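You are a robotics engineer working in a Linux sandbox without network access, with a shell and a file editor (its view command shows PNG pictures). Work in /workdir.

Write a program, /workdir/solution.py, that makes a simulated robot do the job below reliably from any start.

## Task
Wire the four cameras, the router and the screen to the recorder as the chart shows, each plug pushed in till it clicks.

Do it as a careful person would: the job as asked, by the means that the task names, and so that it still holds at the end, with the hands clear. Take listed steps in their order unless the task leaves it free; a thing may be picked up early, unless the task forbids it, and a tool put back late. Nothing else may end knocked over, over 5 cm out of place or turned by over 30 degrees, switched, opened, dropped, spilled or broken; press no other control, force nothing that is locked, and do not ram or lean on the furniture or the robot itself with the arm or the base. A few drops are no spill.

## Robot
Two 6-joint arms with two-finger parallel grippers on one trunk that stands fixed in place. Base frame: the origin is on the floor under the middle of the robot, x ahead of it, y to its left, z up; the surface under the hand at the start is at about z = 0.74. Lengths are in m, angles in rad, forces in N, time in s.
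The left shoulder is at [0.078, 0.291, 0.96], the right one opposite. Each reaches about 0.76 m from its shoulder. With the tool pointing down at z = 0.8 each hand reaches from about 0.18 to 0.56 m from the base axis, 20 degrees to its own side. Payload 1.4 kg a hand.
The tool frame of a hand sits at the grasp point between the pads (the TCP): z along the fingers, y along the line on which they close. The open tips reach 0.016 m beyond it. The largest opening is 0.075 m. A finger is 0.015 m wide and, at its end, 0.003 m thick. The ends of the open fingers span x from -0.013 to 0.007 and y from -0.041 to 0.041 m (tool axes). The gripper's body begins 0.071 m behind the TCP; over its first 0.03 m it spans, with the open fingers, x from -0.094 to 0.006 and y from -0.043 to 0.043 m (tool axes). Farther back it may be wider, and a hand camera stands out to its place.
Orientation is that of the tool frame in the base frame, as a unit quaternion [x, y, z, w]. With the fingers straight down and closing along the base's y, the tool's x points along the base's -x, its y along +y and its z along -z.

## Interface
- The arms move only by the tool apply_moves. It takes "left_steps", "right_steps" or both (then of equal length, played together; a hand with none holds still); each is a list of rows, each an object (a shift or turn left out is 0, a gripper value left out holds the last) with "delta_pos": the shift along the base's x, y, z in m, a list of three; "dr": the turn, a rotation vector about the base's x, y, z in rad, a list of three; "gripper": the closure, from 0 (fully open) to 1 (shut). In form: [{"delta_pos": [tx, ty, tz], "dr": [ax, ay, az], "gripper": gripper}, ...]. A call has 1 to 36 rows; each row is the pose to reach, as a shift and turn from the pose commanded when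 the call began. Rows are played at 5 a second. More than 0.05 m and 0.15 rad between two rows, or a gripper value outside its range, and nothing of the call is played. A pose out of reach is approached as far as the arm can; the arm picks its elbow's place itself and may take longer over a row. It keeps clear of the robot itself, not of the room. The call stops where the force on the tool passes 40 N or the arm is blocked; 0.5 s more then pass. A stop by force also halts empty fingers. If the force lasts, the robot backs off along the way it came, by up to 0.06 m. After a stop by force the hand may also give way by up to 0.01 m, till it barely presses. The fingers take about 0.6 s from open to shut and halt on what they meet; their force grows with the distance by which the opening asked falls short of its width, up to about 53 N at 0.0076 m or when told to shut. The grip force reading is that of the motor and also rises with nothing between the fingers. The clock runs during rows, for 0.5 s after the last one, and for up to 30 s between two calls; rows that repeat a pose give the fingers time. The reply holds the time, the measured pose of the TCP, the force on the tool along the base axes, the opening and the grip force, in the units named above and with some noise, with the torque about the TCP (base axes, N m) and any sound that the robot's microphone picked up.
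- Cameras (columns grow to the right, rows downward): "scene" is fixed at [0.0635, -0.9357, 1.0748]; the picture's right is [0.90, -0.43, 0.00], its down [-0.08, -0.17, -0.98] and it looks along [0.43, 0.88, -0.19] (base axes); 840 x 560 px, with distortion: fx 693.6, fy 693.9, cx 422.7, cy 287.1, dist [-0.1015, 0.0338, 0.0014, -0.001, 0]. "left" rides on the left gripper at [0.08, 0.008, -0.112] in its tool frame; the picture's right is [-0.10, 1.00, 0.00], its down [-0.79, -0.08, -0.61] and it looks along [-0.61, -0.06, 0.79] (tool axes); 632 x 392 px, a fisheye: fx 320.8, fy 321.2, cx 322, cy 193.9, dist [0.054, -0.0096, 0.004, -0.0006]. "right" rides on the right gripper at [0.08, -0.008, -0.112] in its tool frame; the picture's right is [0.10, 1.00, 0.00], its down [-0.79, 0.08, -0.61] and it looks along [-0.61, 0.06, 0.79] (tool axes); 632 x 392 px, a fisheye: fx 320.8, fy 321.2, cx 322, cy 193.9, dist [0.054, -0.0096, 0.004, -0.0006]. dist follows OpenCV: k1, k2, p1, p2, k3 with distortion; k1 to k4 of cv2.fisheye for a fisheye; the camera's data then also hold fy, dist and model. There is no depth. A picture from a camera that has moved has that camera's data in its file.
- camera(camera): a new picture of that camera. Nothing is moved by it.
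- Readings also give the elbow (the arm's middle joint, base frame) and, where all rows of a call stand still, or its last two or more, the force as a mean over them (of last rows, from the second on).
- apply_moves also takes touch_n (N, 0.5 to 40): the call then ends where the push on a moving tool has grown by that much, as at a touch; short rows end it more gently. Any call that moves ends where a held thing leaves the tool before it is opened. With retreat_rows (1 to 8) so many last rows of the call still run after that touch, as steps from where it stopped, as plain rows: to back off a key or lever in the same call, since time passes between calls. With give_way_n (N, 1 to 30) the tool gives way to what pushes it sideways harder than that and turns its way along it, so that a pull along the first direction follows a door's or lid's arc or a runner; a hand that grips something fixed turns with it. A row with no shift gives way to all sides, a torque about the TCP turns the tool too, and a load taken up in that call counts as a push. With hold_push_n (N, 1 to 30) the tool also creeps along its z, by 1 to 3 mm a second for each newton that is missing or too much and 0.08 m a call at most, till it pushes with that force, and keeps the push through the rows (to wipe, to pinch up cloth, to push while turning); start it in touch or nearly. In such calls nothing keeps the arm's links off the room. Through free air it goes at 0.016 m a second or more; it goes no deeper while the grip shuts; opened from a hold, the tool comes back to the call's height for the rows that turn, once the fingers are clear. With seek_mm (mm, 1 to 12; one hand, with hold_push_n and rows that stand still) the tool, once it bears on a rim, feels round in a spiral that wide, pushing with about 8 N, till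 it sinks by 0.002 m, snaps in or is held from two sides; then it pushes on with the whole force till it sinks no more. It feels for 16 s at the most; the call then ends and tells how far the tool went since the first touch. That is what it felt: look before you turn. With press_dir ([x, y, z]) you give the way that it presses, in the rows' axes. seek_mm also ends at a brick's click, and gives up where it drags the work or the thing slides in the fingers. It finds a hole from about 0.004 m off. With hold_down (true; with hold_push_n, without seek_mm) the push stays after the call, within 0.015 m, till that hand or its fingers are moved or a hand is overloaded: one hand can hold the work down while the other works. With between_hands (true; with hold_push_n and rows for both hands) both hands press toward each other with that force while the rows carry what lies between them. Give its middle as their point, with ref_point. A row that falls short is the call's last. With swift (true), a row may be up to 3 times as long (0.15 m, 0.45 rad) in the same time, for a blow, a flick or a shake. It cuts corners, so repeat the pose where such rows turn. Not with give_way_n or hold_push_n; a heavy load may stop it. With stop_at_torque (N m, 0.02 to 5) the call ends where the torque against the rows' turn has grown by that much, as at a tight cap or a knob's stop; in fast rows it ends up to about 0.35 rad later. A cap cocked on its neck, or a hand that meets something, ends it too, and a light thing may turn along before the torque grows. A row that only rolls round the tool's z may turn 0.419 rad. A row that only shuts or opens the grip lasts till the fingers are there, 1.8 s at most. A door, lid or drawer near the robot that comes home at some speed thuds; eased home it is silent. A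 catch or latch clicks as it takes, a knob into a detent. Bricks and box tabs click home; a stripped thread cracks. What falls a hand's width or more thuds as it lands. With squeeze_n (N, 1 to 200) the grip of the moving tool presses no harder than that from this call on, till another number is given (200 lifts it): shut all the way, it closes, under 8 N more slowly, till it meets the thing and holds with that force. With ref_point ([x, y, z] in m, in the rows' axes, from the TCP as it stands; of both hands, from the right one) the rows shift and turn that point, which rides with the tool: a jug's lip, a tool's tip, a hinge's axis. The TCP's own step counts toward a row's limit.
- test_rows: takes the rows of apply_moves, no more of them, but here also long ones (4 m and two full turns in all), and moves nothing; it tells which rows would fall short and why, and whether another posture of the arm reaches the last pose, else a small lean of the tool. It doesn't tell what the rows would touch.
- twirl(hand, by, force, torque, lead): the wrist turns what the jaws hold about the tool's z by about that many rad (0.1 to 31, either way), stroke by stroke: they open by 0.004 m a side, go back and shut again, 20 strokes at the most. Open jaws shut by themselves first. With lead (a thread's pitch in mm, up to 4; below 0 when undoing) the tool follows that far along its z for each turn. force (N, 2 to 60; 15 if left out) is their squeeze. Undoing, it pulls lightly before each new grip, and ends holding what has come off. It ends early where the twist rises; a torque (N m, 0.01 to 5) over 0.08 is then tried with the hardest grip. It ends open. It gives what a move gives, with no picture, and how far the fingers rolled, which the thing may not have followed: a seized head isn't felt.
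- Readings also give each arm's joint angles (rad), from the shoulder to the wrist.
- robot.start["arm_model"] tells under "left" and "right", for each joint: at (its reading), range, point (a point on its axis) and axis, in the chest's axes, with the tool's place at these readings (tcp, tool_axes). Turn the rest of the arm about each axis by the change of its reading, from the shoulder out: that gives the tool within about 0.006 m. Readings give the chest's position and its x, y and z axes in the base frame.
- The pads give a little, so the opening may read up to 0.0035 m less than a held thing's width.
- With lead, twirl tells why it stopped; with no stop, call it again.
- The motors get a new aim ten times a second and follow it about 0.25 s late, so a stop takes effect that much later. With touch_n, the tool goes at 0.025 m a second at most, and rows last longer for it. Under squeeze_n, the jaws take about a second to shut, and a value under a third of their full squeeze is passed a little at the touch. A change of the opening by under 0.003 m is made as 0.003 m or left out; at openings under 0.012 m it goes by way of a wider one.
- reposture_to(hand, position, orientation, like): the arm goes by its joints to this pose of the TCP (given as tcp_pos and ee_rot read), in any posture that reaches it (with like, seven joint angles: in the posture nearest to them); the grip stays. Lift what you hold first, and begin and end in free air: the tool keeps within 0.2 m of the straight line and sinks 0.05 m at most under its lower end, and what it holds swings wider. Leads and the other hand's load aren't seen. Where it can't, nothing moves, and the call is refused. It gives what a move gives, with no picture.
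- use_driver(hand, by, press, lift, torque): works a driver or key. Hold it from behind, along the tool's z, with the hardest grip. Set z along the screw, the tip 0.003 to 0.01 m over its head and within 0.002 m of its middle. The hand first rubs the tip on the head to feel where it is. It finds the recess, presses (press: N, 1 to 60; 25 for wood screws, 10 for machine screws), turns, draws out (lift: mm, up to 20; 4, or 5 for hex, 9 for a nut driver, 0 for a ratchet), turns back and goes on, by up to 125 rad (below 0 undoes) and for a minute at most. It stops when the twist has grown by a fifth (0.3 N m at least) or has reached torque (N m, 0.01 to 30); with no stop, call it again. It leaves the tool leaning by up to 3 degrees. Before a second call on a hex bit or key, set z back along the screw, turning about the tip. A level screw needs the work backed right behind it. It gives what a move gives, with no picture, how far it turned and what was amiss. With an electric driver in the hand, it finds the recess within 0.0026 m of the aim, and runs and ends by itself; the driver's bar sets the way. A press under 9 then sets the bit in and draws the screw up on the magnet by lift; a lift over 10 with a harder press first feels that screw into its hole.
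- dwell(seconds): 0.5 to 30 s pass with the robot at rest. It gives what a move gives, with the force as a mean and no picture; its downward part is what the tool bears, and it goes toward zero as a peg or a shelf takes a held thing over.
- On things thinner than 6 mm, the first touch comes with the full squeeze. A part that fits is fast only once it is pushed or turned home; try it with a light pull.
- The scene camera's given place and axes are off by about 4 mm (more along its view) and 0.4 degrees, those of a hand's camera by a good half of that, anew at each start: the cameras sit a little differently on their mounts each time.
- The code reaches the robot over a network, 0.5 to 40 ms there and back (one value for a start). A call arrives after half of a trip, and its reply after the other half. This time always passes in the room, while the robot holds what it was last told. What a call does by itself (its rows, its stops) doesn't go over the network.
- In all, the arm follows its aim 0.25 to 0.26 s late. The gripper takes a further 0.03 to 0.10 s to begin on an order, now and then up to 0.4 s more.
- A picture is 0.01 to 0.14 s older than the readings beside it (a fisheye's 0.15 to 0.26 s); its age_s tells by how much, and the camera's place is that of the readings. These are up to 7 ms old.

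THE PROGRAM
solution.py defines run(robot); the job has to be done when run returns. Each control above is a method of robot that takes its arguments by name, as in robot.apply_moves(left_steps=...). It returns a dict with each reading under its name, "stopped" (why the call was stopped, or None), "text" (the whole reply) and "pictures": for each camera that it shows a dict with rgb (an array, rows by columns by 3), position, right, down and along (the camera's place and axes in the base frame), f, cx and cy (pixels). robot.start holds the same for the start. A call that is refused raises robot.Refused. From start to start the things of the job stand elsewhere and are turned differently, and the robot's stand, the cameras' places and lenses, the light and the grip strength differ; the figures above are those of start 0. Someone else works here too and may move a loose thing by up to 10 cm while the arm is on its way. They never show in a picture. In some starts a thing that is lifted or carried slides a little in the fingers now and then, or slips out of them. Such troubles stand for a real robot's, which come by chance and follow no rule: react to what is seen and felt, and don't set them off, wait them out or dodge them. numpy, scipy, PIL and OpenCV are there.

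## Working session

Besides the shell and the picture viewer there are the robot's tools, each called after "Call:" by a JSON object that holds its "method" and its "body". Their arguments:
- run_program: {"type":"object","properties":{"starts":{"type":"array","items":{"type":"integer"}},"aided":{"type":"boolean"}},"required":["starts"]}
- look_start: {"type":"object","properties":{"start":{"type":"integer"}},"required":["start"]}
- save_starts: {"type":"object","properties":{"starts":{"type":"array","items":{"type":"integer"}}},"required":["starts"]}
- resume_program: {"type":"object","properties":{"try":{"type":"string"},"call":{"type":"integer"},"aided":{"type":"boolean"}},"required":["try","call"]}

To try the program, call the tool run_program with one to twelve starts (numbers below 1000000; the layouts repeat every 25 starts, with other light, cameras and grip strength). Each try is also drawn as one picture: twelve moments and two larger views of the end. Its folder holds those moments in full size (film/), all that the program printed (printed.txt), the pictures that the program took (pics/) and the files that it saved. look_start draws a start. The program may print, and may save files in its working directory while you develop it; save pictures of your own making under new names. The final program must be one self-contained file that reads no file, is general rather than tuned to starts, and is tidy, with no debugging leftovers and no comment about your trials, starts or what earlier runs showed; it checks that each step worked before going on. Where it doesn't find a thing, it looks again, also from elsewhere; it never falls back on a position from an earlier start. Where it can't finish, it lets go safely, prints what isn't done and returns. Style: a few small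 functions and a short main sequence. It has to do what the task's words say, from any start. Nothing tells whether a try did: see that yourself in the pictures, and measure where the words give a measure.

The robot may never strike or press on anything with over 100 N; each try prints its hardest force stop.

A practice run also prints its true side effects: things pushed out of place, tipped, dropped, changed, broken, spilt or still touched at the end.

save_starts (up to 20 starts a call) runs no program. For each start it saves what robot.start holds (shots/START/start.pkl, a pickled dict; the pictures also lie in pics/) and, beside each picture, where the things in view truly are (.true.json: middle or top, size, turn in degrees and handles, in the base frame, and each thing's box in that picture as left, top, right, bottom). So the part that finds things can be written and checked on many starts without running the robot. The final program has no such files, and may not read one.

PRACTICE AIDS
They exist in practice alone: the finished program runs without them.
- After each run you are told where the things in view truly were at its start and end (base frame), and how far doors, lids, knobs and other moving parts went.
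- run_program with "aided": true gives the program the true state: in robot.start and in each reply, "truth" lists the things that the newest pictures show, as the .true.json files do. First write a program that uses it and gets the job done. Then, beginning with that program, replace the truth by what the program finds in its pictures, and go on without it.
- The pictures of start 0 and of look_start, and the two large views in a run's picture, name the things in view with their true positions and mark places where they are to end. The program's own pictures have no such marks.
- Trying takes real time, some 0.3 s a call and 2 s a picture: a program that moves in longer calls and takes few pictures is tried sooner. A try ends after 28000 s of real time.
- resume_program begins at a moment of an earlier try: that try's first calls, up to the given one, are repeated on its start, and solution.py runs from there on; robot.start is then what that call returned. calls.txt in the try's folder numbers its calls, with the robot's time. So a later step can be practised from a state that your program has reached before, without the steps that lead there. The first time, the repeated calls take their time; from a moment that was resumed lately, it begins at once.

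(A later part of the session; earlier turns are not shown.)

```bash
cd /workdir && cat src/10_geometry.py src/20_view.py src/30_model.py
```

```text
"""Wire four cameras, a router and a screen to a recorder.

Everything is planned in the bench frame: its origin lies on the table under the middle of the
recorder's front, x points into the devices, y to the left and z up.  Each arm learns where it
truly is in that frame from the labels and sockets that its hand camera sees.
"""
from collections import Counter
from dataclasses import dataclass, replace
from functools import cached_property, lru_cache
from itertools import combinations, product

import cv2
import numpy as np
from scipy.ndimage import maximum_filter1d
from scipy.spatial import cKDTree
from scipy.spatial.transform import Rotation

# The chart: the colour of each lead, and the two sockets that it joins.  MONITOR is the screen's own socket.
CHART = {"white": ("ROUTER", "NET"), "black": ("MONITOR", "SCREEN"), "blue": ("GATE", "1"),
         "red": ("4", "JETTY"), "yellow": ("2", "YARD"), "green": ("PORCH", "3")}

# The row of devices: y of each socket, all at one height in the plane x = 0.
SOCKET_Y = {"YARD": .3650, "GATE": .2899, "ROUTER": .2019, "NET": .1150, "1": .0690, "2": .0230,
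            "3": -.0229, "4": -.0689, "SCREEN": -.1149, "MONITOR": -.2077, "JETTY": -.3094, "PORCH": -.3842}
SOCKET_Z = .045
WIDE_OPEN = .075


# ---------------------------------------------------------------- geometry

def turn(vector):
    return cv2.Rodrigues(np.asarray(vector, float))[0]


def turn_vector(matrix):
    return Rotation.from_matrix(matrix).as_rotvec()


def unit(v):
    return v / (np.linalg.norm(v, axis=-1, keepdims=True) + 1e-12)


def wrap(angle):
    return (angle + np.pi) % (2 * np.pi) - np.pi


def excess(value, limit):
    return np.maximum(0, value - limit)


def flat(spots, z):
    """Points at this height, from x and y given as complex numbers."""
    return np.stack([spots.real, spots.imag, np.full(np.shape(spots), z)], axis=-1)


class Pose:
    """A rigid placement: position p and rotation matrix R."""

    def __init__(self, p=(0, 0, 0), R=np.eye(3)):
        self.p, self.R = np.array(p, float), R

    def __mul__(self, other):
        return Pose(self.p + self.R @ other.p, self.R @ other.R)

    def __call__(self, points):
        return np.asarray(points) @ self.R.T + self.p

    def inverse(self):
        return Pose(-self.p @ self.R, self.R.T)

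    def shifted(self, x=0., y=0., z=0.):
        return Pose(self.p + (x, y, z), self.R)

    def nudged(self, step):
        """This pose after a shift and a turn (six numbers) in its own axes."""
        return self * Pose(step[:3], turn(step[3:]))

    def step_to(self, other):
        between = self.inverse() * other
        return np.r_[between.p, turn_vector(between.R)]

    @property
    def spot(self):
        return complex(*self.p[:2])

    @property
    def heading(self):
        return np.arctan2(self.R[1, 0], self.R[0, 0])


def level(p, yaw=0.):
    return Pose(p, turn([0, 0, yaw]))


def tool_pose(p, yaw, tilt):
    """The fingers point down, then swing forward by tilt; forward is the direction yaw."""
    return Pose(p, turn([0, 0, yaw]) @ turn([0, np.pi - tilt, 0]))


def tool_yaw(tool):
    return np.arctan2(-tool.R[0, 1], tool.R[1, 1])


def slopes(function, x, h=1e-5):
    """The value of a vector function and its Jacobian."""
    value = function(x)
    return value, np.stack([(function(x + h * e) - value) / h for e in np.eye(len(x))], axis=1)


def robust_fit(misfit, x, information, rounds=6):
    """Minimise misfit (in standard deviations) with a Gaussian prior about zero; outliers fade."""
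    for k in range(rounds):
        e, J = slopes(misfit, x)
        scale = max(2., 1.5 * np.median(abs(e))) if k < rounds - 2 else 2.
        w = 1 / (1 + (e / scale) ** 2)
        known = J.T @ (J * w[:, None]) + information
        x = x - np.linalg.solve(known, J.T @ (w * e) + information @ x)
    return x, np.linalg.inv(known)


def peak_offset(a, b, c):
    return (a - c) / (2 * (a - 2 * b + c) - 1e-9)


# ---------------------------------------------------------------- pictures

def finger_corners(side, opening):
    """Corners of a hull round one finger (side is 1 or -1), in the tool frame."""
    hull = np.array([(.006, 0, .016), (.006, .003, .016), (-.003, 0, .016), (-.003, .003, .016),
                     (.003, 0, -.071), (.003, .026, -.056), (.003, .026, -.068), (-.07, 0, -.071)])
    return (hull + (0, opening / 2, 0)) * (1, side, 1)


class View:
    """A picture of a hand camera with its lens and its place in the bench frame."""

    def __init__(self, picture, pose, mount, opening):
        self.rgb = picture["rgb"]
        self.focal = np.array([picture["f"], picture["fy"]])
        self.centre = np.array([picture["cx"], picture["cy"]])
        self.lens = np.array(picture["dist"], float)
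        self.pose, self.mount, self.opening = pose, mount, opening
        self.marks, self.likenesses, self.leads = [], {}, {}

    def pixels(self, points, pose=None):
        pose = pose or self.pose
        v = (np.asarray(points) - pose.p) @ pose.R
        r = np.hypot(v[..., 0], v[..., 1]) + 1e-12
        a = np.arctan2(r, v[..., 2])
        bent = a * np.polyval(np.r_[self.lens[::-1], 1], a * a)
        return v[..., :2] * (bent / r)[..., None] * self.focal + self.centre

    def rays(self, pixels):
        v = (np.asarray(pixels) - self.centre) / self.focal
        a = bent = np.linalg.norm(v, axis=-1, keepdims=True) + 1e-12
        for _ in range(4):
            a = bent / np.polyval(np.r_[self.lens[::-1], 1], a * a)
        return np.concatenate([v / bent * np.sin(a), np.cos(a)], axis=-1) @ self.pose.R.T

    def at_height(self, pixels, z):
        rays = self.rays(pixels)
        return self.pose.p + rays * (z - self.pose.p[2]) / np.minimum(rays[..., 2:], -1e-3)

    def shows_empty(self, socket):
        return any(np.allclose(mark, (0, SOCKET_Y[socket], SOCKET_Z)) for mark in self.marks)

    @cached_property
    def grey(self):
        return cv2.cvtColor(self.rgb, cv2.COLOR_RGB2GRAY).astype(np.float32)

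    @cached_property
    def smooth(self):
        return cv2.GaussianBlur(self.rgb.astype(np.float32), (0, 0), .7)

    @cached_property
    def shades(self):
        return np.log(self.smooth + 10)

    @cached_property
    def clear(self):
        """1 where the camera looks past its own gripper, else 0."""
        mask = np.ones(self.rgb.shape[:2], np.uint8)
        body = [(x, y, z) for x in (-.094, -.04, .006) for y in np.linspace(-.046, .046, 5) for z in (-.069, -.11)]
        for part in (finger_corners(1, self.opening), finger_corners(-1, self.opening), body):
            cv2.fillConvexPoly(mask, cv2.convexHull(self.pixels(part, self.mount).round().astype(np.int32)), 0)
        return cv2.erode(mask, np.ones((7, 7), np.uint8)).astype(np.float32)


def sample(image, pixels):
    """The image's values at these pixels; zero outside it."""
    where = np.asarray(pixels, np.float32)
    values = cv2.remap(image, where.reshape(len(where), -1, 2), None, cv2.INTER_LINEAR)
    return values.reshape(where.shape[:-1] + image.shape[2:])


# ---------------------------------------------------------------- the fronts of the devices

# Print on the fronts: text, y and z of its middle, width and height (mm); light ink 1, dark ink -1.
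PRINT = [("YARD", 365.6, 65.05, 40, 10.6, -1), ("GATE", 290.1, 65.1, 40, 10.6, -1),
         ("ROUTER", 201.8, 65, 40, 7, -1), ("NET", 114.8, 65.2, 33, 11.6, 1), ("1", 68.9, 65.1, 8.5, 11.6, 1),
         ("2", 23.5, 65.15, 8.5, 11.6, 1), ("3", -22.6, 64.75, 8.7, 11.6, 1), ("4", -69.1, 64.75, 9.3, 11.6, 1),
         ("SCREEN", -114.4, 65.1, 40, 7, 1), ("SCREEN", -207.35, 65, 40, 7, 1),
         ("JETTY", -309.15, 65, 40, 9, -1), ("PORCH", -384, 65.05, 40, 8, -1), ("4", 43.3, 15.9, 7, 8.7, 1),
         ("CAMERA", 9, 16.2, 54.5, 8.7, 1), ("RECORDER", -57.9, 16.1, 71, 8.7, 1)]
# The typeface: blank before, width of and blank after each letter, in thousandths of its size.
LETTERS = dict(A=(25, 672, 25), C=(41, 651, 30), D=(67, 613, 42), E=(67, 561, 39), G=(41, 681, 56),
               H=(67, 588, 67), J=(15, 475, 66), M=(67, 699, 67), N=(67, 588, 67), O=(41, 695, 42),
               P=(67, 566, 34), R=(67, 635, 20), S=(29, 599, 39), T=(11, 589, 11), U=(60, 601, 61),
               Y=(17, 633, 17))
DOTS = 8  # dots per millimetre in the drawings of the marks


def draw_letter(letter):
    sheet = np.zeros((160, 160), np.uint8)
    cv2.putText(sheet, letter, (20, 110), cv2.FONT_HERSHEY_SIMPLEX, 3.4, 255, 15)
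    if letter == "1":
        cv2.line(sheet, (38, 110), (76, 110), 255, 13)
    x, y, w, h = cv2.boundingRect(sheet)
    return sheet[y:y + h, x:x + w] / 255


def draw_word(text, width, height):
    ends = np.cumsum([LETTERS.get(letter, (40, 476, 40)) for letter in text]).reshape(-1, 3)[:, :2]
    ends = ((ends - ends.min()) / np.ptp(ends) * width * DOTS).round().astype(int)
    sheet = np.zeros((int(height * DOTS), ends.max()))
    for letter, (a, b) in zip(text, ends):
        sheet[:, a:b] = cv2.resize(draw_letter(letter), (b - a, len(sheet)), interpolation=cv2.INTER_AREA)
    return sheet


def draw_socket(name):
    width, height = (15.2, 5.8) if name in CHART["black"] else (13, 9.3)
    rim, hole = (-.3, -1) if name in ("YARD", "GATE", "ROUTER", "JETTY", "PORCH") else (.8, -.3)
    return np.pad(np.full((int(height * DOTS), int(width * DOTS)), float(hole)), 7, constant_values=rim)


def with_margin(sheet):
    spare = [int(np.ceil(n / DOTS / 2 + 2)) * 2 * DOTS - n for n in sheet.shape]
    return np.pad(sheet, [(n // 2, n - n // 2) for n in spare]).astype(np.float32)


@lru_cache(None)
def front_marks():
    """Every label and socket, as its place in the bench frame and a drawing of it."""
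    words = [((.0003, y / 1000, z / 1000), ink * draw_word(text, w, h)) for text, y, z, w, h, ink in PRINT]
    sockets = [((0, y, SOCKET_Z), draw_socket(name)) for name, y in SOCKET_Y.items()]
    return [(np.array(place), with_margin(sheet)) for place, sheet in words + sockets]


def match_mark(view, place, drawing, reach, grain):
    """Where on the front plane the view shows this mark, within reach (mm across and up), or None."""
    half = np.array(drawing.shape) / DOTS / 2000
    probe = view.pixels(place + [(0, 0, 0), (0, .001, 0), (0, 0, .001)])
    blur = np.linalg.norm(np.linalg.inv((probe[1:] - probe[0]).T), axis=1)
    if reach[0] < 20:
        area = [(0, a * half[1], b * half[0]) for a in np.linspace(-1, 1, 7) for b in (-1, 1)]
        if blur.max() > 2.6 or sample(view.clear, view.pixels(place + area)).min() < .5:
            return None
    blur = np.minimum(blur, 2) * DOTS * .9
    wanted = cv2.GaussianBlur(drawing, (0, 0), sigmaX=blur[0], sigmaY=blur[1], borderType=cv2.BORDER_REPLICATE)
    wanted = cv2.resize(wanted, None, fx=1 / DOTS / grain, fy=1 / DOTS / grain, interpolation=cv2.INTER_AREA)
    spare = (np.array(reach) / grain).astype(int)
    y, z = np.meshgrid(*[((n - 1) / 2 - np.arange(n)) * grain / 1000 for n in wanted.shape[::-1] + 2 * spare])
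    seen = sample(view.grey, view.pixels(place + np.dstack([0 * y, y, z])))
    score = cv2.matchTemplate(seen, wanted, cv2.TM_CCOEFF_NORMED)
    _, best, _, (i, j) = cv2.minMaxLoc(score)
    if best < .65 or not (0 < i < 2 * spare[0] and 0 < j < 2 * spare[1]):
        return None
    at = np.array([i + peak_offset(*score[j, i - 1:i + 2]), j + peak_offset(*score[j - 1:j + 2, i])])
    return place + np.r_[0, (spare - at) * grain / 1000]


def match_marks(view, reach, grain):
    """Marks that the view shows and that agree with one another: their places and their pixels."""
    pairs = [(place, match_mark(view, place, drawing, reach, grain)) for place, drawing in front_marks()]
    pairs = np.array([pair for pair in pairs if pair[1] is not None]).reshape(-1, 2, 3)
    if reach[0] > 5:
        a, b = (pairs[..., 1] + 1j * pairs[..., 2]).T
        agreed = np.zeros(len(a), bool)
        for i, j in combinations(range(len(a)), 2):
            stretch = (b[i] - b[j]) / (a[i] - a[j])
            near = abs(b[i] + stretch * (a - a[i]) - b) < .005
            if abs(stretch - 1) < .2 and near.sum() > agreed.sum():
                agreed = near
        pairs = pairs[agreed]
    return pairs[:, 0], view.pixels(pairs[:, 1])


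# ---------------------------------------------------------------- where an arm truly is

JOINTS = [0, 1, 3, 4, 5, 6]  # the readings that belong to moving joints


class ArmModel:
    """Kinematics of one arm and a running estimate of how the true arm departs from its readings."""

    OFFSET, BENCH, MOUNT, SAG, PLAY = slice(0, 6), slice(6, 12), slice(12, 18), 18, slice(19, 25)
    PLAY_SPREAD = np.array([.003, .002, .003, .004, .004, .004])
    WAIST = Pose((.08, 0, .65))  # where the stand bends under a push
    STAND_EDGE = .151, .854      # x and z of the stand's upper front edge
    # Balls round the hand (middle in the tool frame, radius) that the robot keeps off itself.
    BALLS = np.array([(.086, 0, -.124, .028), (0, .016, 0, .026), (0, -.016, 0, .026),
                      (-.013, .021, -.056, .04), (-.013, -.021, -.056, .04), (-.07, 0, -.08, .06)])

    def __init__(self, start, side):
        model, picture = start["arm_model"][side], start["pictures"][side]
        chest = np.array(start["chest position"])
        self.rest = np.array(model["at"])[JOINTS]
        self.limits = np.array(model["range"])[JOINTS].T
        self.points = np.array(model["point"])[JOINTS] + chest
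        self.axes = unit(np.array(model["axis"])[JOINTS])
        self.rest_tool = Pose(chest + model["tcp"], turn(turn_vector(np.array(model["tool_axes"]).T)))
        camera = np.array([picture[axis] for axis in ("right", "down", "along")]).T
        self.q = np.array(start[side + "_joint angles"])[JOINTS]
        self.given_mount = self.read_tool(self.q).inverse() * Pose(picture["position"], turn(turn_vector(camera)))
        self.sway = Pose()
        self.state = np.zeros(25)
        self.state[self.OFFSET] = 0, .004, .012, 0, 0, 0
        self.state[self.BENCH] = .5, -.05, .74, 0, 0, 0
        self.state[self.SAG] = .04
        spread = np.r_[.008, .008, .012, .06, .03, .06, .1, .15, .006, .003, .003, .04,
                       [.0015] * 3, [.003] * 3, .02, self.PLAY_SPREAD]
        self.doubt = np.diag(spread ** 2)

    def links(self, q):
        """How each link has moved from rest at these joint angles."""
        moved, result = Pose(), []
        for point, axis, angle in zip(self.points, self.axes, q - self.rest):
            R = turn(axis * angle)
            moved = moved * Pose(point - R @ point, R)
            result.append(moved)
        return result

    def read_tool(self, q):
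        """The tool in the base frame, as the robot itself reckons it."""
        return self.links(q)[-1] * self.rest_tool

    def bench(self, state=None):
        return self.sway.nudged((self.state if state is None else state)[self.BENCH])

    def mount(self, state=None):
        return self.given_mount.nudged((self.state if state is None else state)[self.MOUNT])

    def true_angles(self, q, state):
        angles = q + state[self.OFFSET] + state[self.PLAY]
        angles[1] += state[self.SAG] * (.26 * np.sin(q[1]) + .25 * np.sin(q[1] + q[2]) - .35)
        return angles

    def tool(self, q, state=None):
        """The true tool in the bench frame."""
        state = self.state if state is None else state
        return self.bench(state).inverse() * self.read_tool(self.true_angles(q, state))

    def camera(self, state=None):
        return self.tool(self.q, state) * self.mount(state)

    def solve(self, tool, q=None):
        """Joint readings that put the true tool at this pose, or None."""
        goal = self.bench() * tool
        if q is None:
            out = goal.p - self.points[0]
            bearing = np.arctan2(out[1], out[0])
            q = np.array([bearing, .7, 1.5, .5, 1.57, wrap(bearing - tool_yaw(goal))])
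            q[[0, 5]] *= self.axes[0, 2]
        for _ in range(25):
            links = self.links(self.true_angles(q, self.state))
            now = links[-1] * self.rest_tool
            miss = np.r_[goal.p - now.p, cv2.Rodrigues(goal.R @ now.R.T)[0].ravel()]
            if abs(miss).max() < 3e-5:
                return q
            axes = np.array([link.R @ axis for link, axis in zip(links, self.axes)])
            arms = now.p - np.array([link(point) for link, point in zip(links, self.points)])
            J = np.vstack([np.cross(axes, arms).T, axes.T])
            step = np.linalg.solve(J.T @ J + 1e-6 * np.eye(6), J.T @ miss)
            q = q + step * min(1, .4 / abs(step).max())
        return None

    def body_gap(self, q):
        """How far the hand is from the stand and from its own upper arm, both as read and in truth."""
        links = self.links(q)
        tools = links[-1] * self.rest_tool, self.read_tool(self.true_angles(q, self.state))
        balls = np.array([tool(self.BALLS[:, :3]) for tool in tools])
        upper_arm = links[1](np.linspace(*self.points[1:3], 14))
        to_arm = np.linalg.norm(balls[:, :, None] - upper_arm, axis=3).min(axis=2) - .048
        to_stand = np.linalg.norm(np.maximum(balls[..., ::2] - self.STAND_EDGE, 0), axis=2)
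        return (np.minimum(to_arm, to_stand) - self.BALLS[:, 3]).min()

    def leeway(self, q):
        """How far (rad) these angles are from a joint limit, a straight elbow and the robot's body."""
        if q is None:
            return -1.
        return min((q - self.limits[0]).min(), (self.limits[1] - q).min(), q[2] - .45, 10 * self.body_gap(q))

    def moved_to(self, q, lean):
        """Take new readings and the stand's backward lean; what was known of a joint's play fades as it turns."""
        self.sway = self.WAIST * Pose(R=turn([0, lean, 0])) * self.WAIST.inverse()
        keep = np.ones(25)
        keep[self.PLAY] = .97 * np.exp(-abs(q - self.q) / .1)
        self.q, self.state = q, self.state * keep
        self.doubt = self.doubt * np.outer(keep, keep)
        self.doubt[self.PLAY, self.PLAY] += np.diag(self.PLAY_SPREAD ** 2 * (1 - keep[self.PLAY] ** 2))

    def learn(self, view, first=None):
        """Place the view by the marks in it and improve the estimate; first holds rough matches, if any."""
        expected = self.camera()
        _, H = slopes(lambda state: expected.step_to(self.camera(state)), self.state)
        spread = H @ self.doubt @ H.T
        prior, step = np.linalg.inv(spread), np.zeros(6)
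        stages = [(None, None, 2.)] * (first is not None) + [((10, 10), .5, .5), ((2, 2), .25, .15)]
        for reach, grain, noise in stages:
            places, pixels = match_marks(view, reach, grain) if reach else first
            if len(places) < 2:
                view.pose = expected
                return
            step, left = robust_fit(lambda s: (view.pixels(places, expected.nudged(s)) - pixels).ravel() / noise,
                                    step, prior, 6 if reach else 12)
            view.pose = expected.nudged(step)
        marks = places[np.linalg.norm(view.pixels(places) - pixels, axis=1) < .7]
        if len(marks) < 2 or (len(marks) < 6 and step @ prior @ step > 40):
            view.pose = expected
            return
        gain = self.doubt @ H.T @ prior
        self.doubt = self.doubt - gain @ (spread - left) @ gain.T
        for _ in range(3):
            self.state = self.state + gain @ (step - expected.step_to(self.camera()))
        view.mount, view.marks = self.mount(), marks

    def find_bench(self, view):
        """Search the whole view for the row of devices; tell whether it was found."""
        saved = self.state.copy(), self.doubt.copy()
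        trials = []
        for distance in np.arange(.40, .63, .03):
            self.state[self.BENCH.start] = distance
            view.pose = self.camera()
            trials.append((match_marks(view, (220, 50), 1), distance))
        first, self.state[self.BENCH.start] = max(trials, key=lambda trial: len(trial[0][0]))
        self.learn(view, first)
        if len(view.marks) < 8:
            self.state, self.doubt = saved
        return len(view.marks) >= 8
```

```bash
cd /workdir && cat src/40_plugs.py src/45_held.py
```

```text
# ---------------------------------------------------------------- plugs in pictures

@dataclass(frozen=True)
class Shape:
    """A plug about the middle of its body: x toward the nose, y across its wide face."""
    half: tuple          # half length, width and height of the body
    corner: float        # radius of the body's edges
    boot: tuple          # length of the conical boot, its radius at the body and at the cord
    nose: float          # length of the metal nose
    nose_top: float      # half its height


NETWORK_PLUG = Shape((.014, .008, .0065), .002, (.012, .0051, .003), .013, .004)
SCREEN_PLUG = Shape((.014, .010, .0065), .002, (.012, .0051, .003), .010, .0023)
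LYING_Z = .0065  # height of the middle of a plug that lies flat


def shape_of(colour):
    return SCREEN_PLUG if colour == "black" else NETWORK_PLUG


def outline(shape, eye):
    """Points on a plug's outline as seen from eye, their outward normals, and which lie on the boot."""
    core = np.array(shape.half) - shape.corner
    points, normals = [], []
    for along, (i, j) in enumerate([(1, 2), (0, 2), (0, 1)]):
        for a, b in product((-1, 1), repeat=2):
            if (a * eye[i] > core[i]) != (b * eye[j] > core[j]):
                edge = np.zeros((int(core[along] / .0006) + 1, 3))
                edge[:, along], edge[:, i], edge[:, j] = np.linspace(-1, 1, len(edge)), a, b
                normal = unit(np.cross(np.eye(3)[along], edge[0] * core - eye))
                normal *= np.sign(normal @ (edge[0] * core))
                points.append(edge * core + shape.corner * normal)
                normals.append(np.tile(normal, (len(edge), 1)))
    body = sum(map(len, points))
    share = np.linspace(.1, .95, 10)[:, None]
    spine = (-shape.half[0] - share * shape.boot[0]) * (1, 0, 0)
    for side in (-1, 1):
        normal = side * unit(np.cross((1, 0, 0), eye))
        points.append(spine + (shape.boot[1] + share * (shape.boot[2] - shape.boot[1])) * normal)
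        normals.append(np.tile(normal, (len(share), 1)))
    points, normals = np.vstack(points), np.vstack(normals)
    boot = np.arange(len(points)) >= body
    beside_body = ((points - eye) @ normals[:body].T).max(axis=1) > shape.corner + .001
    shown = ~boot | beside_body
    return points[shown], normals[shown], boot[shown]


def before_stem(eye, points):
    """Which of these points are seen against the plug's own boot or nose."""
    stem = np.array([(-.0165, .0045), (-.02, .004), (-.024, .0035), (.0185, .006), (.0215, .006)])
    offsets = np.cross(unit(points - eye)[:, None], stem[:, :1] * (1, 0, 0) - eye)
    return (np.linalg.norm(offsets, axis=2) < stem[:, 1]).any(axis=1)


def wood_colour(view):
    """The colour of the bare table in this view."""
    spots = [(x, y, 0) for x in np.arange(-.3, -.02, .01) for y in np.arange(-.45, .45, .01)]
    pixels = view.pixels(spots)
    colours = sample(view.smooth, pixels)[sample(view.clear, pixels) > .5]
    return np.median(colours, axis=0) if len(colours) > 20 else np.array([190., 160, 120])


def paleness(r, g, b):
    """How far each pixel is on the way from the yellowish wood around it (0) to grey (1)."""
    pale = (b - g) / .3
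    wood = ((abs(pale) < .45) & (abs(r - g) < .15) & (g > -.8)).astype(np.float32)
    around = [cv2.blur(cv2.blur(layer, (41, 41)), (41, 41)) for layer in (pale * wood, wood)]
    return pale - around[0] / (around[1] + .02)


def likeness(view, colour):
    """For each pixel, from 0 to 1, how much it looks like a lead of this colour."""
    if colour not in view.likenesses:
        wood = np.log(wood_colour(view) + 10).astype(np.float32)
        r, g, b = np.moveaxis(view.shades - wood, 2, 0)
        tint = wood[0] - wood[2]
        margins = {"blue": lambda: [(b - r - tint - .35) / .3, (b - g - .6 * tint - .1) / .2],
                   "green": lambda: [(g - r - .4 * tint - .2) / .25, (g - b + .6 * tint - .2) / .2],
                   "red": lambda: [(r - g - .5) / .3],
                   "yellow": lambda: [(g - b - .38) / .3, 1.8 - abs(r - g - .05) / .2, (g + 1) / .3],
                   "white": lambda: [(paleness(r, g, b) - .28) / .25, (b + .4) / .2, (r + .7) / .2, (.3 - r + g) / .1],
                   "black": lambda: [(-r - .9) / .4, (-g - .8) / .4, (-b - .55) / .4, 2 - abs(r - g + .3 * tint) / .2]}
        view.likenesses[colour] = np.clip(.5 + np.min(margins[colour](), axis=0), 0, 1).astype(np.float32)
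    return view.likenesses[colour]


def lead_mask(view, colour):
    """1 where a pixel belongs to a long stretch of this colour, rather than to a glint or a speck of shadow."""
    if colour not in view.leads:
        mask = (likeness(view, colour) * view.clear > .4).astype(np.uint8)
        if colour in ("white", "black"):  # the blurred rim of a blue or green lead looks grey
            mask &= cv2.dilate(likeness(view, "blue") + likeness(view, "green"), np.ones((5, 5))) < .7
        mask = cv2.morphologyEx(mask, cv2.MORPH_OPEN, np.ones((2, 2)))
        _, labels, boxes, _ = cv2.connectedComponentsWithStats(mask)
        view.leads[colour] = (mask * (np.hypot(*boxes[:, 2:4].T) > 35)[labels]).astype(np.float32)
    return view.leads[colour]


def covered(views, colours, points, unseen=.5):
    """For each point, whether a lead of these colours lies there in the newest view that shows it."""
    result = np.full(np.shape(points)[:-1], unseen)
    for view in views:
        pixels = view.pixels(points)
        shown = (sample(view.clear, pixels) > .5) & (np.linalg.norm(points - view.pose.p, axis=-1) < .45)
        result = np.where(shown, np.max([sample(lead_mask(view, colour), pixels) for colour in colours], axis=0), result)
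    return result


def find_edges(view, colour, pose, reach):
    """For points on the plug's expected outline, the nearby edges in the picture."""
    points, normals, _ = outline(shape_of(colour), pose.inverse()(view.pose.p))
    at = view.pixels(pose(points))
    out = unit(view.pixels(pose(points + 1e-4 * normals)) - at)
    offsets = np.arange(-reach - 2, reach + 2.1, .5)
    line = at[:, None] + offsets[:, None] * out[:, None]
    colours, like = sample(view.smooth, line), sample(likeness(view, colour), line)
    contrast = np.linalg.norm(colours[:, 6:-2] - colours[:, 2:-6], axis=2)
    drop = np.clip(like[:, :-8] - like[:, 8:], 0, 1)
    rows = np.arange(len(points))
    best = np.clip((contrast * np.minimum(drop, .4)).argmax(axis=1), 1, contrast.shape[1] - 2)
    before, peak, after = (contrast[rows, best + k] for k in (-1, 0, 1))
    found = at + (offsets[best + 4] + .5 * np.clip(peak_offset(before, peak, after), -1, 1))[:, None] * out
    shown = sample(view.clear, at) > .5
    good = shown & (drop[rows, best] > .25) & (peak > 8) & (peak >= np.maximum(before, after))
    return points[good], found[good], out[good], shown.sum()


def fit_plug(views, colour, about, spread, reaches):
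    """Fit the plug's outline to the views, near the pose about with this spread in its own axes.

    Returns its pose and the share of the outline that was found.
    """
    step, prior = np.zeros(6), np.diag(np.array(spread) ** -2.)
    for reach in reaches:
        edges = [(view, *find_edges(view, colour, about.nudged(step), reach)) for view in views]

        def misfit(s):
            trial = about.nudged(s)
            return np.concatenate([((view.pixels(trial(points)) - found) * out).sum(axis=1)
                                   for view, points, found, out, _ in edges])

        if len(misfit(step)) < 8:
            return about, 0.
        step, _ = robust_fit(lambda s: misfit(s) / (.2 + .15 * reach), step, prior, 4)
    return about.nudged(step), (abs(misfit(step)) < 1).sum() / sum(edge[-1] for edge in edges)


def nose_contrast(view, shape, pose, shifts):
    """From 0 to 1, how much the metal nose, whatever it mirrors, stands out from what is beside it."""
    spine = np.array([(shape.half[0] + share * shape.nose, 0, .002) for share in (.55, .7, .85)])
    aside = .0105 * unit(np.cross((1, 0, 0), pose.inverse()(view.pose.p)))
    metal, *beside = (sample(view.shades, view.pixels(pose(spine + k * aside)) + shifts[:, None]) for k in (0, -1, 1))
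    step = np.linalg.norm(beside - metal, axis=3).min(axis=0)
    return (step ** 2 / (step ** 2 + .02)).mean(axis=1)


def outline_contrast(view, colour, pose, shifts):
    """How well the colour fills the plug's outline, and no more, for each shift of it in the picture."""
    shape, eye = shape_of(colour), pose.inverse()(view.pose.p)
    points, normals, boot = outline(shape, eye)
    cord = [(-shape.half[0] - back, 0, 0) for back in (.004, .009, .014, .017, .02, .023)]
    ahead = [(shape.half[0] + front, 0, 0) for front in (.018, .021, .024)]
    inner, outer, behind, before = (sample(likeness(view, colour), view.pixels(pose(p)) + shifts[:, None])
                                    for p in (points - .0015 * normals, points + .002 * normals, cord, ahead))
    fill = inner - np.where(before_stem(eye, points + .002 * normals) & ~boot, .15, .9) * outer
    return .55 * fill[:, ~boot].mean(axis=1) + .18 * fill[:, boot].sum(axis=1) / max(boot.sum(), 1) \
        + .17 * behind.mean(axis=1) - .12 * before.mean(axis=1) + .12 * nose_contrast(view, shape, pose, shifts)


@dataclass
class Sighting:
    pose: Pose
    quality: float
    view: View

    @property
    def lying(self):
        return level(self.pose.p, self.pose.heading)


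def best_fills(view, colour, spot, yaws, steps):
    """For a plug that lies near this spot, and for each yaw: how well it can fit, and where."""
    scale = np.linalg.norm(spot - view.pose.p) / view.focal[0]
    shifts = np.array(list(product(steps / scale, repeat=2)))
    scores = np.array([outline_contrast(view, colour, level(spot, yaw), shifts) for yaw in yaws])
    return scores.max(axis=1), view.at_height(view.pixels(spot) + shifts[scores.argmax(axis=1)], LYING_Z)


def sight(view, colour, spot, yaw):
    """Fit a plug that lies about so."""
    yaws = yaw + np.linspace(-.16, .16, 5)
    scores, places = best_fills(view, colour, spot, yaws, np.linspace(-.004, .004, 9))
    guess = level(places[scores.argmax()], yaws[scores.argmax()])
    pose, found = fit_plug([view], colour, guess, (.005, .005, .0003, .05, .02, .2), (3, 2))
    return Sighting(pose, (found + outline_contrast(view, colour, pose, np.zeros((1, 2)))[0]) / 2, view)


def spot_plugs(view, colour, near=None):
    """Loose plugs of this colour that the view shows on the table, the clearest first."""
    mask = (likeness(view, colour) * view.clear > .5).astype(np.uint8)
    thickness = cv2.distanceTransform(np.pad(cv2.medianBlur(mask, 3), 1), cv2.DIST_L2, 5)[1:-1, 1:-1]
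    rows, columns = np.nonzero((thickness > 2.9) & (thickness >= cv2.dilate(thickness, np.ones((7, 7)))))
    spots = view.at_height(np.c_[columns, rows], LYING_Z)
    scale = np.linalg.norm(spots - view.pose.p, axis=1) / view.focal[0]
    radius = thickness[rows, columns] * scale
    likely = (radius > .0042) & (radius < .015) & (spots[:, 0] < -.005) & (spots[:, 0] > -.4) & (scale < .0015)
    if near is not None:
        likely &= np.linalg.norm(spots - near, axis=1) < .035
    yaws = np.linspace(-np.pi, np.pi, 24, endpoint=False)
    tried, sightings = [], []
    for spot in spots[likely][np.argsort(-radius[likely])]:
        if len(tried) > 11 or any(np.linalg.norm(spot - other) < .012 for other in tried):
            continue
        tried.append(spot)
        scores, places = best_fills(view, colour, spot, yaws, np.linspace(-.009, .009, 11))
        for i in (scores.argmax(), max((scores.argmax() + np.arange(11, 14)) % 24, key=lambda i: scores[i])):
            if scores[i] > max(.45, scores.max() - .15):
                sightings.append(sight(view, colour, places[i], yaws[i]))
    return distinct([s for s in sightings if s.quality > .55 and s.pose.p[0] < -.005])


def distinct(sightings):
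    kept = []
    for sighting in sorted(sightings, key=lambda s: -s.quality):
        if all(np.linalg.norm(sighting.pose.p - other.pose.p) > .014 for other in kept):
            kept.append(sighting)
    return kept


def cord_places(views, colour, plug):
    """Places along a lying plug's cord, in the plug's frame, each with its distance along the cord."""
    at, heading, bends = -.026, 0., np.linspace(-.5, .5, 21)
    for length in np.arange(.038, .24, .012):
        rays = at - np.outer(np.exp(1j * (heading + bends)), np.linspace(.003, .024, 8))
        like = covered(views, [colour], plug(flat(rays, -.003)), 0.).mean(axis=1)
        if like.max() < .3:
            return
        heading += np.average(bends, weights=np.exp(15 * like - 3 * abs(bends)))
        at -= .012 * np.exp(1j * heading)
        yield level(flat(at, -.003), heading), length

# ---------------------------------------------------------------- a plug between the fingers
# Poses in this part are in the frame of the hand's own camera, where a held plug stands still.

REAR_EDGES = ["top", "bottom", "left", "right", "boot"]


@lru_cache(None)
def edges_from_behind(shape):
    """The edges of a held plug that its own hand's camera sees: for each, points and their normals."""
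    x, y, z = shape.half
    across, up = np.linspace(-y + .0025, y - .0025, 14), np.linspace(-z + .002, z - .002, 10)
    along = np.linspace(-x + .004, x - .002, 12)
    rim = np.array([(0, np.sin(a), np.cos(a)) for a in np.linspace(-1.6, 1.6, 14)])
    edges = dict(top=([(-x + .0014, a, z - .0001) for a in across], (0, 0, 1)),
                 bottom=([(-x + .0008, a, -z + .0003) for a in 1.15 * across if abs(a) > .004], (0, 0, -1)),
                 left=([(-x + .002, y, a) for a in up], (0, 1, 0)),
                 right=([(-x + .002, -y, a) for a in up], (0, -1, 0)),
                 boot=(rim * shape.boot[1] - (x, 0, 0), rim),
                 left_flank=([(a, y, z - .002) for a in along], (0, 1, 0)),
                 right_flank=([(a, -y, z - .002) for a in along], (0, -1, 0)),
                 front=([(x - .0014, a, z - .0001) for a in across], (0, 0, 1)),
                 tip=([(x + shape.nose, .8 * a, shape.nose_top) for a in across], (0, 0, 1)))
    return {name: (np.array(points), np.broadcast_to(normals, np.shape(points)))
            for name, (points, normals) in edges.items()}


def edge_pixels(view, plug, edge):
    """Where an edge lies in the picture, and the way out across it."""
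    at = view.pixels(plug(edge[0]), Pose())
    return at, unit(view.pixels(plug(edge[0] + 1e-4 * edge[1]), Pose()) - at)


def edge_strength(views, plug, edge, shifts):
    """From 0 to 1, how plainly all views show one even edge there, for each shift of it in the picture."""
    at, out = edge_pixels(views[0], plug, edge)
    at = at + shifts[:, None]
    steps = np.array([sample(view.shades, at + out) - sample(view.shades, at - out) for view in views])
    steps = np.linalg.norm(np.median(steps, axis=2), axis=2)
    strengths = steps / (steps + .2)
    return (strengths.mean(axis=0) + strengths.min(axis=0)) / 2


def colour_share(views, colour, pixels, shifts):
    return np.mean([sample(likeness(view, colour), pixels + shifts[:, None]) for view in views], axis=(0, 2))


def colour_drop(views, colour, plug, edge, shifts):
    """How much more of the colour lies just inside an edge than just outside it."""
    at, out = edge_pixels(views[0], plug, edge)
    return colour_share(views, colour, at - 3 * out, shifts) - colour_share(views, colour, at + 3 * out, shifts)


def rear_fits(views, colour, plug, reach, asides):
    """For shifts of a held plug up the picture: the best move, that move in pixels and how well the rear fits."""
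    shape = shape_of(colour)
    edges, rear = edges_from_behind(shape), plug((-shape.half[0], 0, 0))
    ups = np.arange(-reach, reach, .0003)
    moves = np.array(list(product(ups, asides))) @ [unit(np.cross(rear, plug.R[:, 1])), plug.R[:, 1]]
    shifts = views[0].pixels(rear + moves, Pose()) - views[0].pixels(rear, Pose())
    face = [(-shape.half[0], a * (shape.half[1] - .002), b) for a in (-1, 1) for b in np.linspace(-.0045, .0045, 5)]
    score = .7 * np.mean([edge_strength(views, plug, edges[name], shifts) for name in REAR_EDGES], axis=0) \
        + .15 * colour_share(views, colour, views[0].pixels(plug(face), Pose()), shifts) \
        + .15 * colour_drop(views, colour, plug, edges["bottom"], shifts)
    best = score.reshape(len(ups), -1).argmax(axis=1) + len(asides) * np.arange(len(ups))
    return moves[best], shifts[best], score[best]


def front_edges(shape, plug):
    """The body's front edge and, where it stands out beyond that, the end of the nose."""
    eye = plug.inverse().p
    slope = (eye[2] - shape.half[2]) / (shape.half[0] - eye[0])
    return ["front", "tip"] if shape.nose * slope - shape.half[2] + shape.nose_top > .0012 else ["front"]


def front_fits(views, colour, plug, shifts):
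    edges = edges_from_behind(shape_of(colour))
    strengths = [edge_strength(views, plug, edges[name], shifts) for name in front_edges(shape_of(colour), plug)]
    return .85 * np.mean(strengths, axis=0) + .15 * colour_drop(views, colour, plug, edges["front"], shifts)


def tipped(plug, shape, pitch, yaw=0.):
    """A plug turned nose down, and to the left, about its rear face."""
    rear = Pose((-shape.half[0], 0, 0))
    return plug * rear * Pose(R=turn([0, pitch, yaw])) * rear.inverse()


def refine_held(views, colour, plug):
    """Fit the edges of a held plug finely; between the pads it can only shift and pitch."""
    names = REAR_EDGES + ["left_flank", "right_flank"] + front_edges(shape_of(colour), plug)
    prior = np.diag(np.array((.0001, .002, .002, .004, .1, .004)) ** -2.)
    offsets = np.arange(-1.5, 1.6, .25)
    found = []
    for view, name in product(views, names):
        edge = edges_from_behind(shape_of(colour))[name]
        at, out = edge_pixels(view, plug, edge)
        line = sample(view.smooth, at[:, None] + np.arange(-2, 2.1, .25)[:, None] * out[:, None])
        steps = np.linalg.norm(line[:, 4:] - line[:, :-4], axis=2)
        best = steps.argmax(axis=1)
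        good = (best > 0) & (best < len(offsets) - 1) & (steps.max(axis=1) > 6)
        found.append(np.c_[edge[0], at + offsets[best][:, None] * out, out][good])
    points, pixels, out = np.split(np.vstack(found), (3, 5), axis=1)

    def misfit(step):
        return ((views[0].pixels(plug.nudged(step)(points), Pose()) - pixels) * out).sum(axis=1) / .5

    return plug.nudged(robust_fit(misfit, np.zeros(6), prior)[0]) if len(points) else plug


def see_held(views, colour, expected):
    """The pose of a held plug, and from 0 to 1 how plainly the views show it."""
    shape = shape_of(colour)
    moves, shifts, rear = rear_fits(views, colour, expected, .012, np.arange(-.0036, .0037, .0004))
    rear = rear * (rear >= maximum_filter1d(rear, 7))
    eye = expected.inverse().p - (-shape.half[0], 0, shape.half[2])
    pitches = np.arange(-.6, max(np.arctan2(eye[2], -eye[0]) - .07, 0), .01)
    front = np.array([front_fits(views, colour, tipped(expected, shape, pitch), shifts) for pitch in pitches])
    score = rear + .6 * front - .035 * np.log1p((pitches[:, None] / .08) ** 2)
    i, j = np.unravel_index(score.argmax(), score.shape)
    plug = tipped(expected, shape, pitches[i]).shifted(*moves[j])
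    return refine_held(views, colour, plug), min(rear[j], front[i, j])
```

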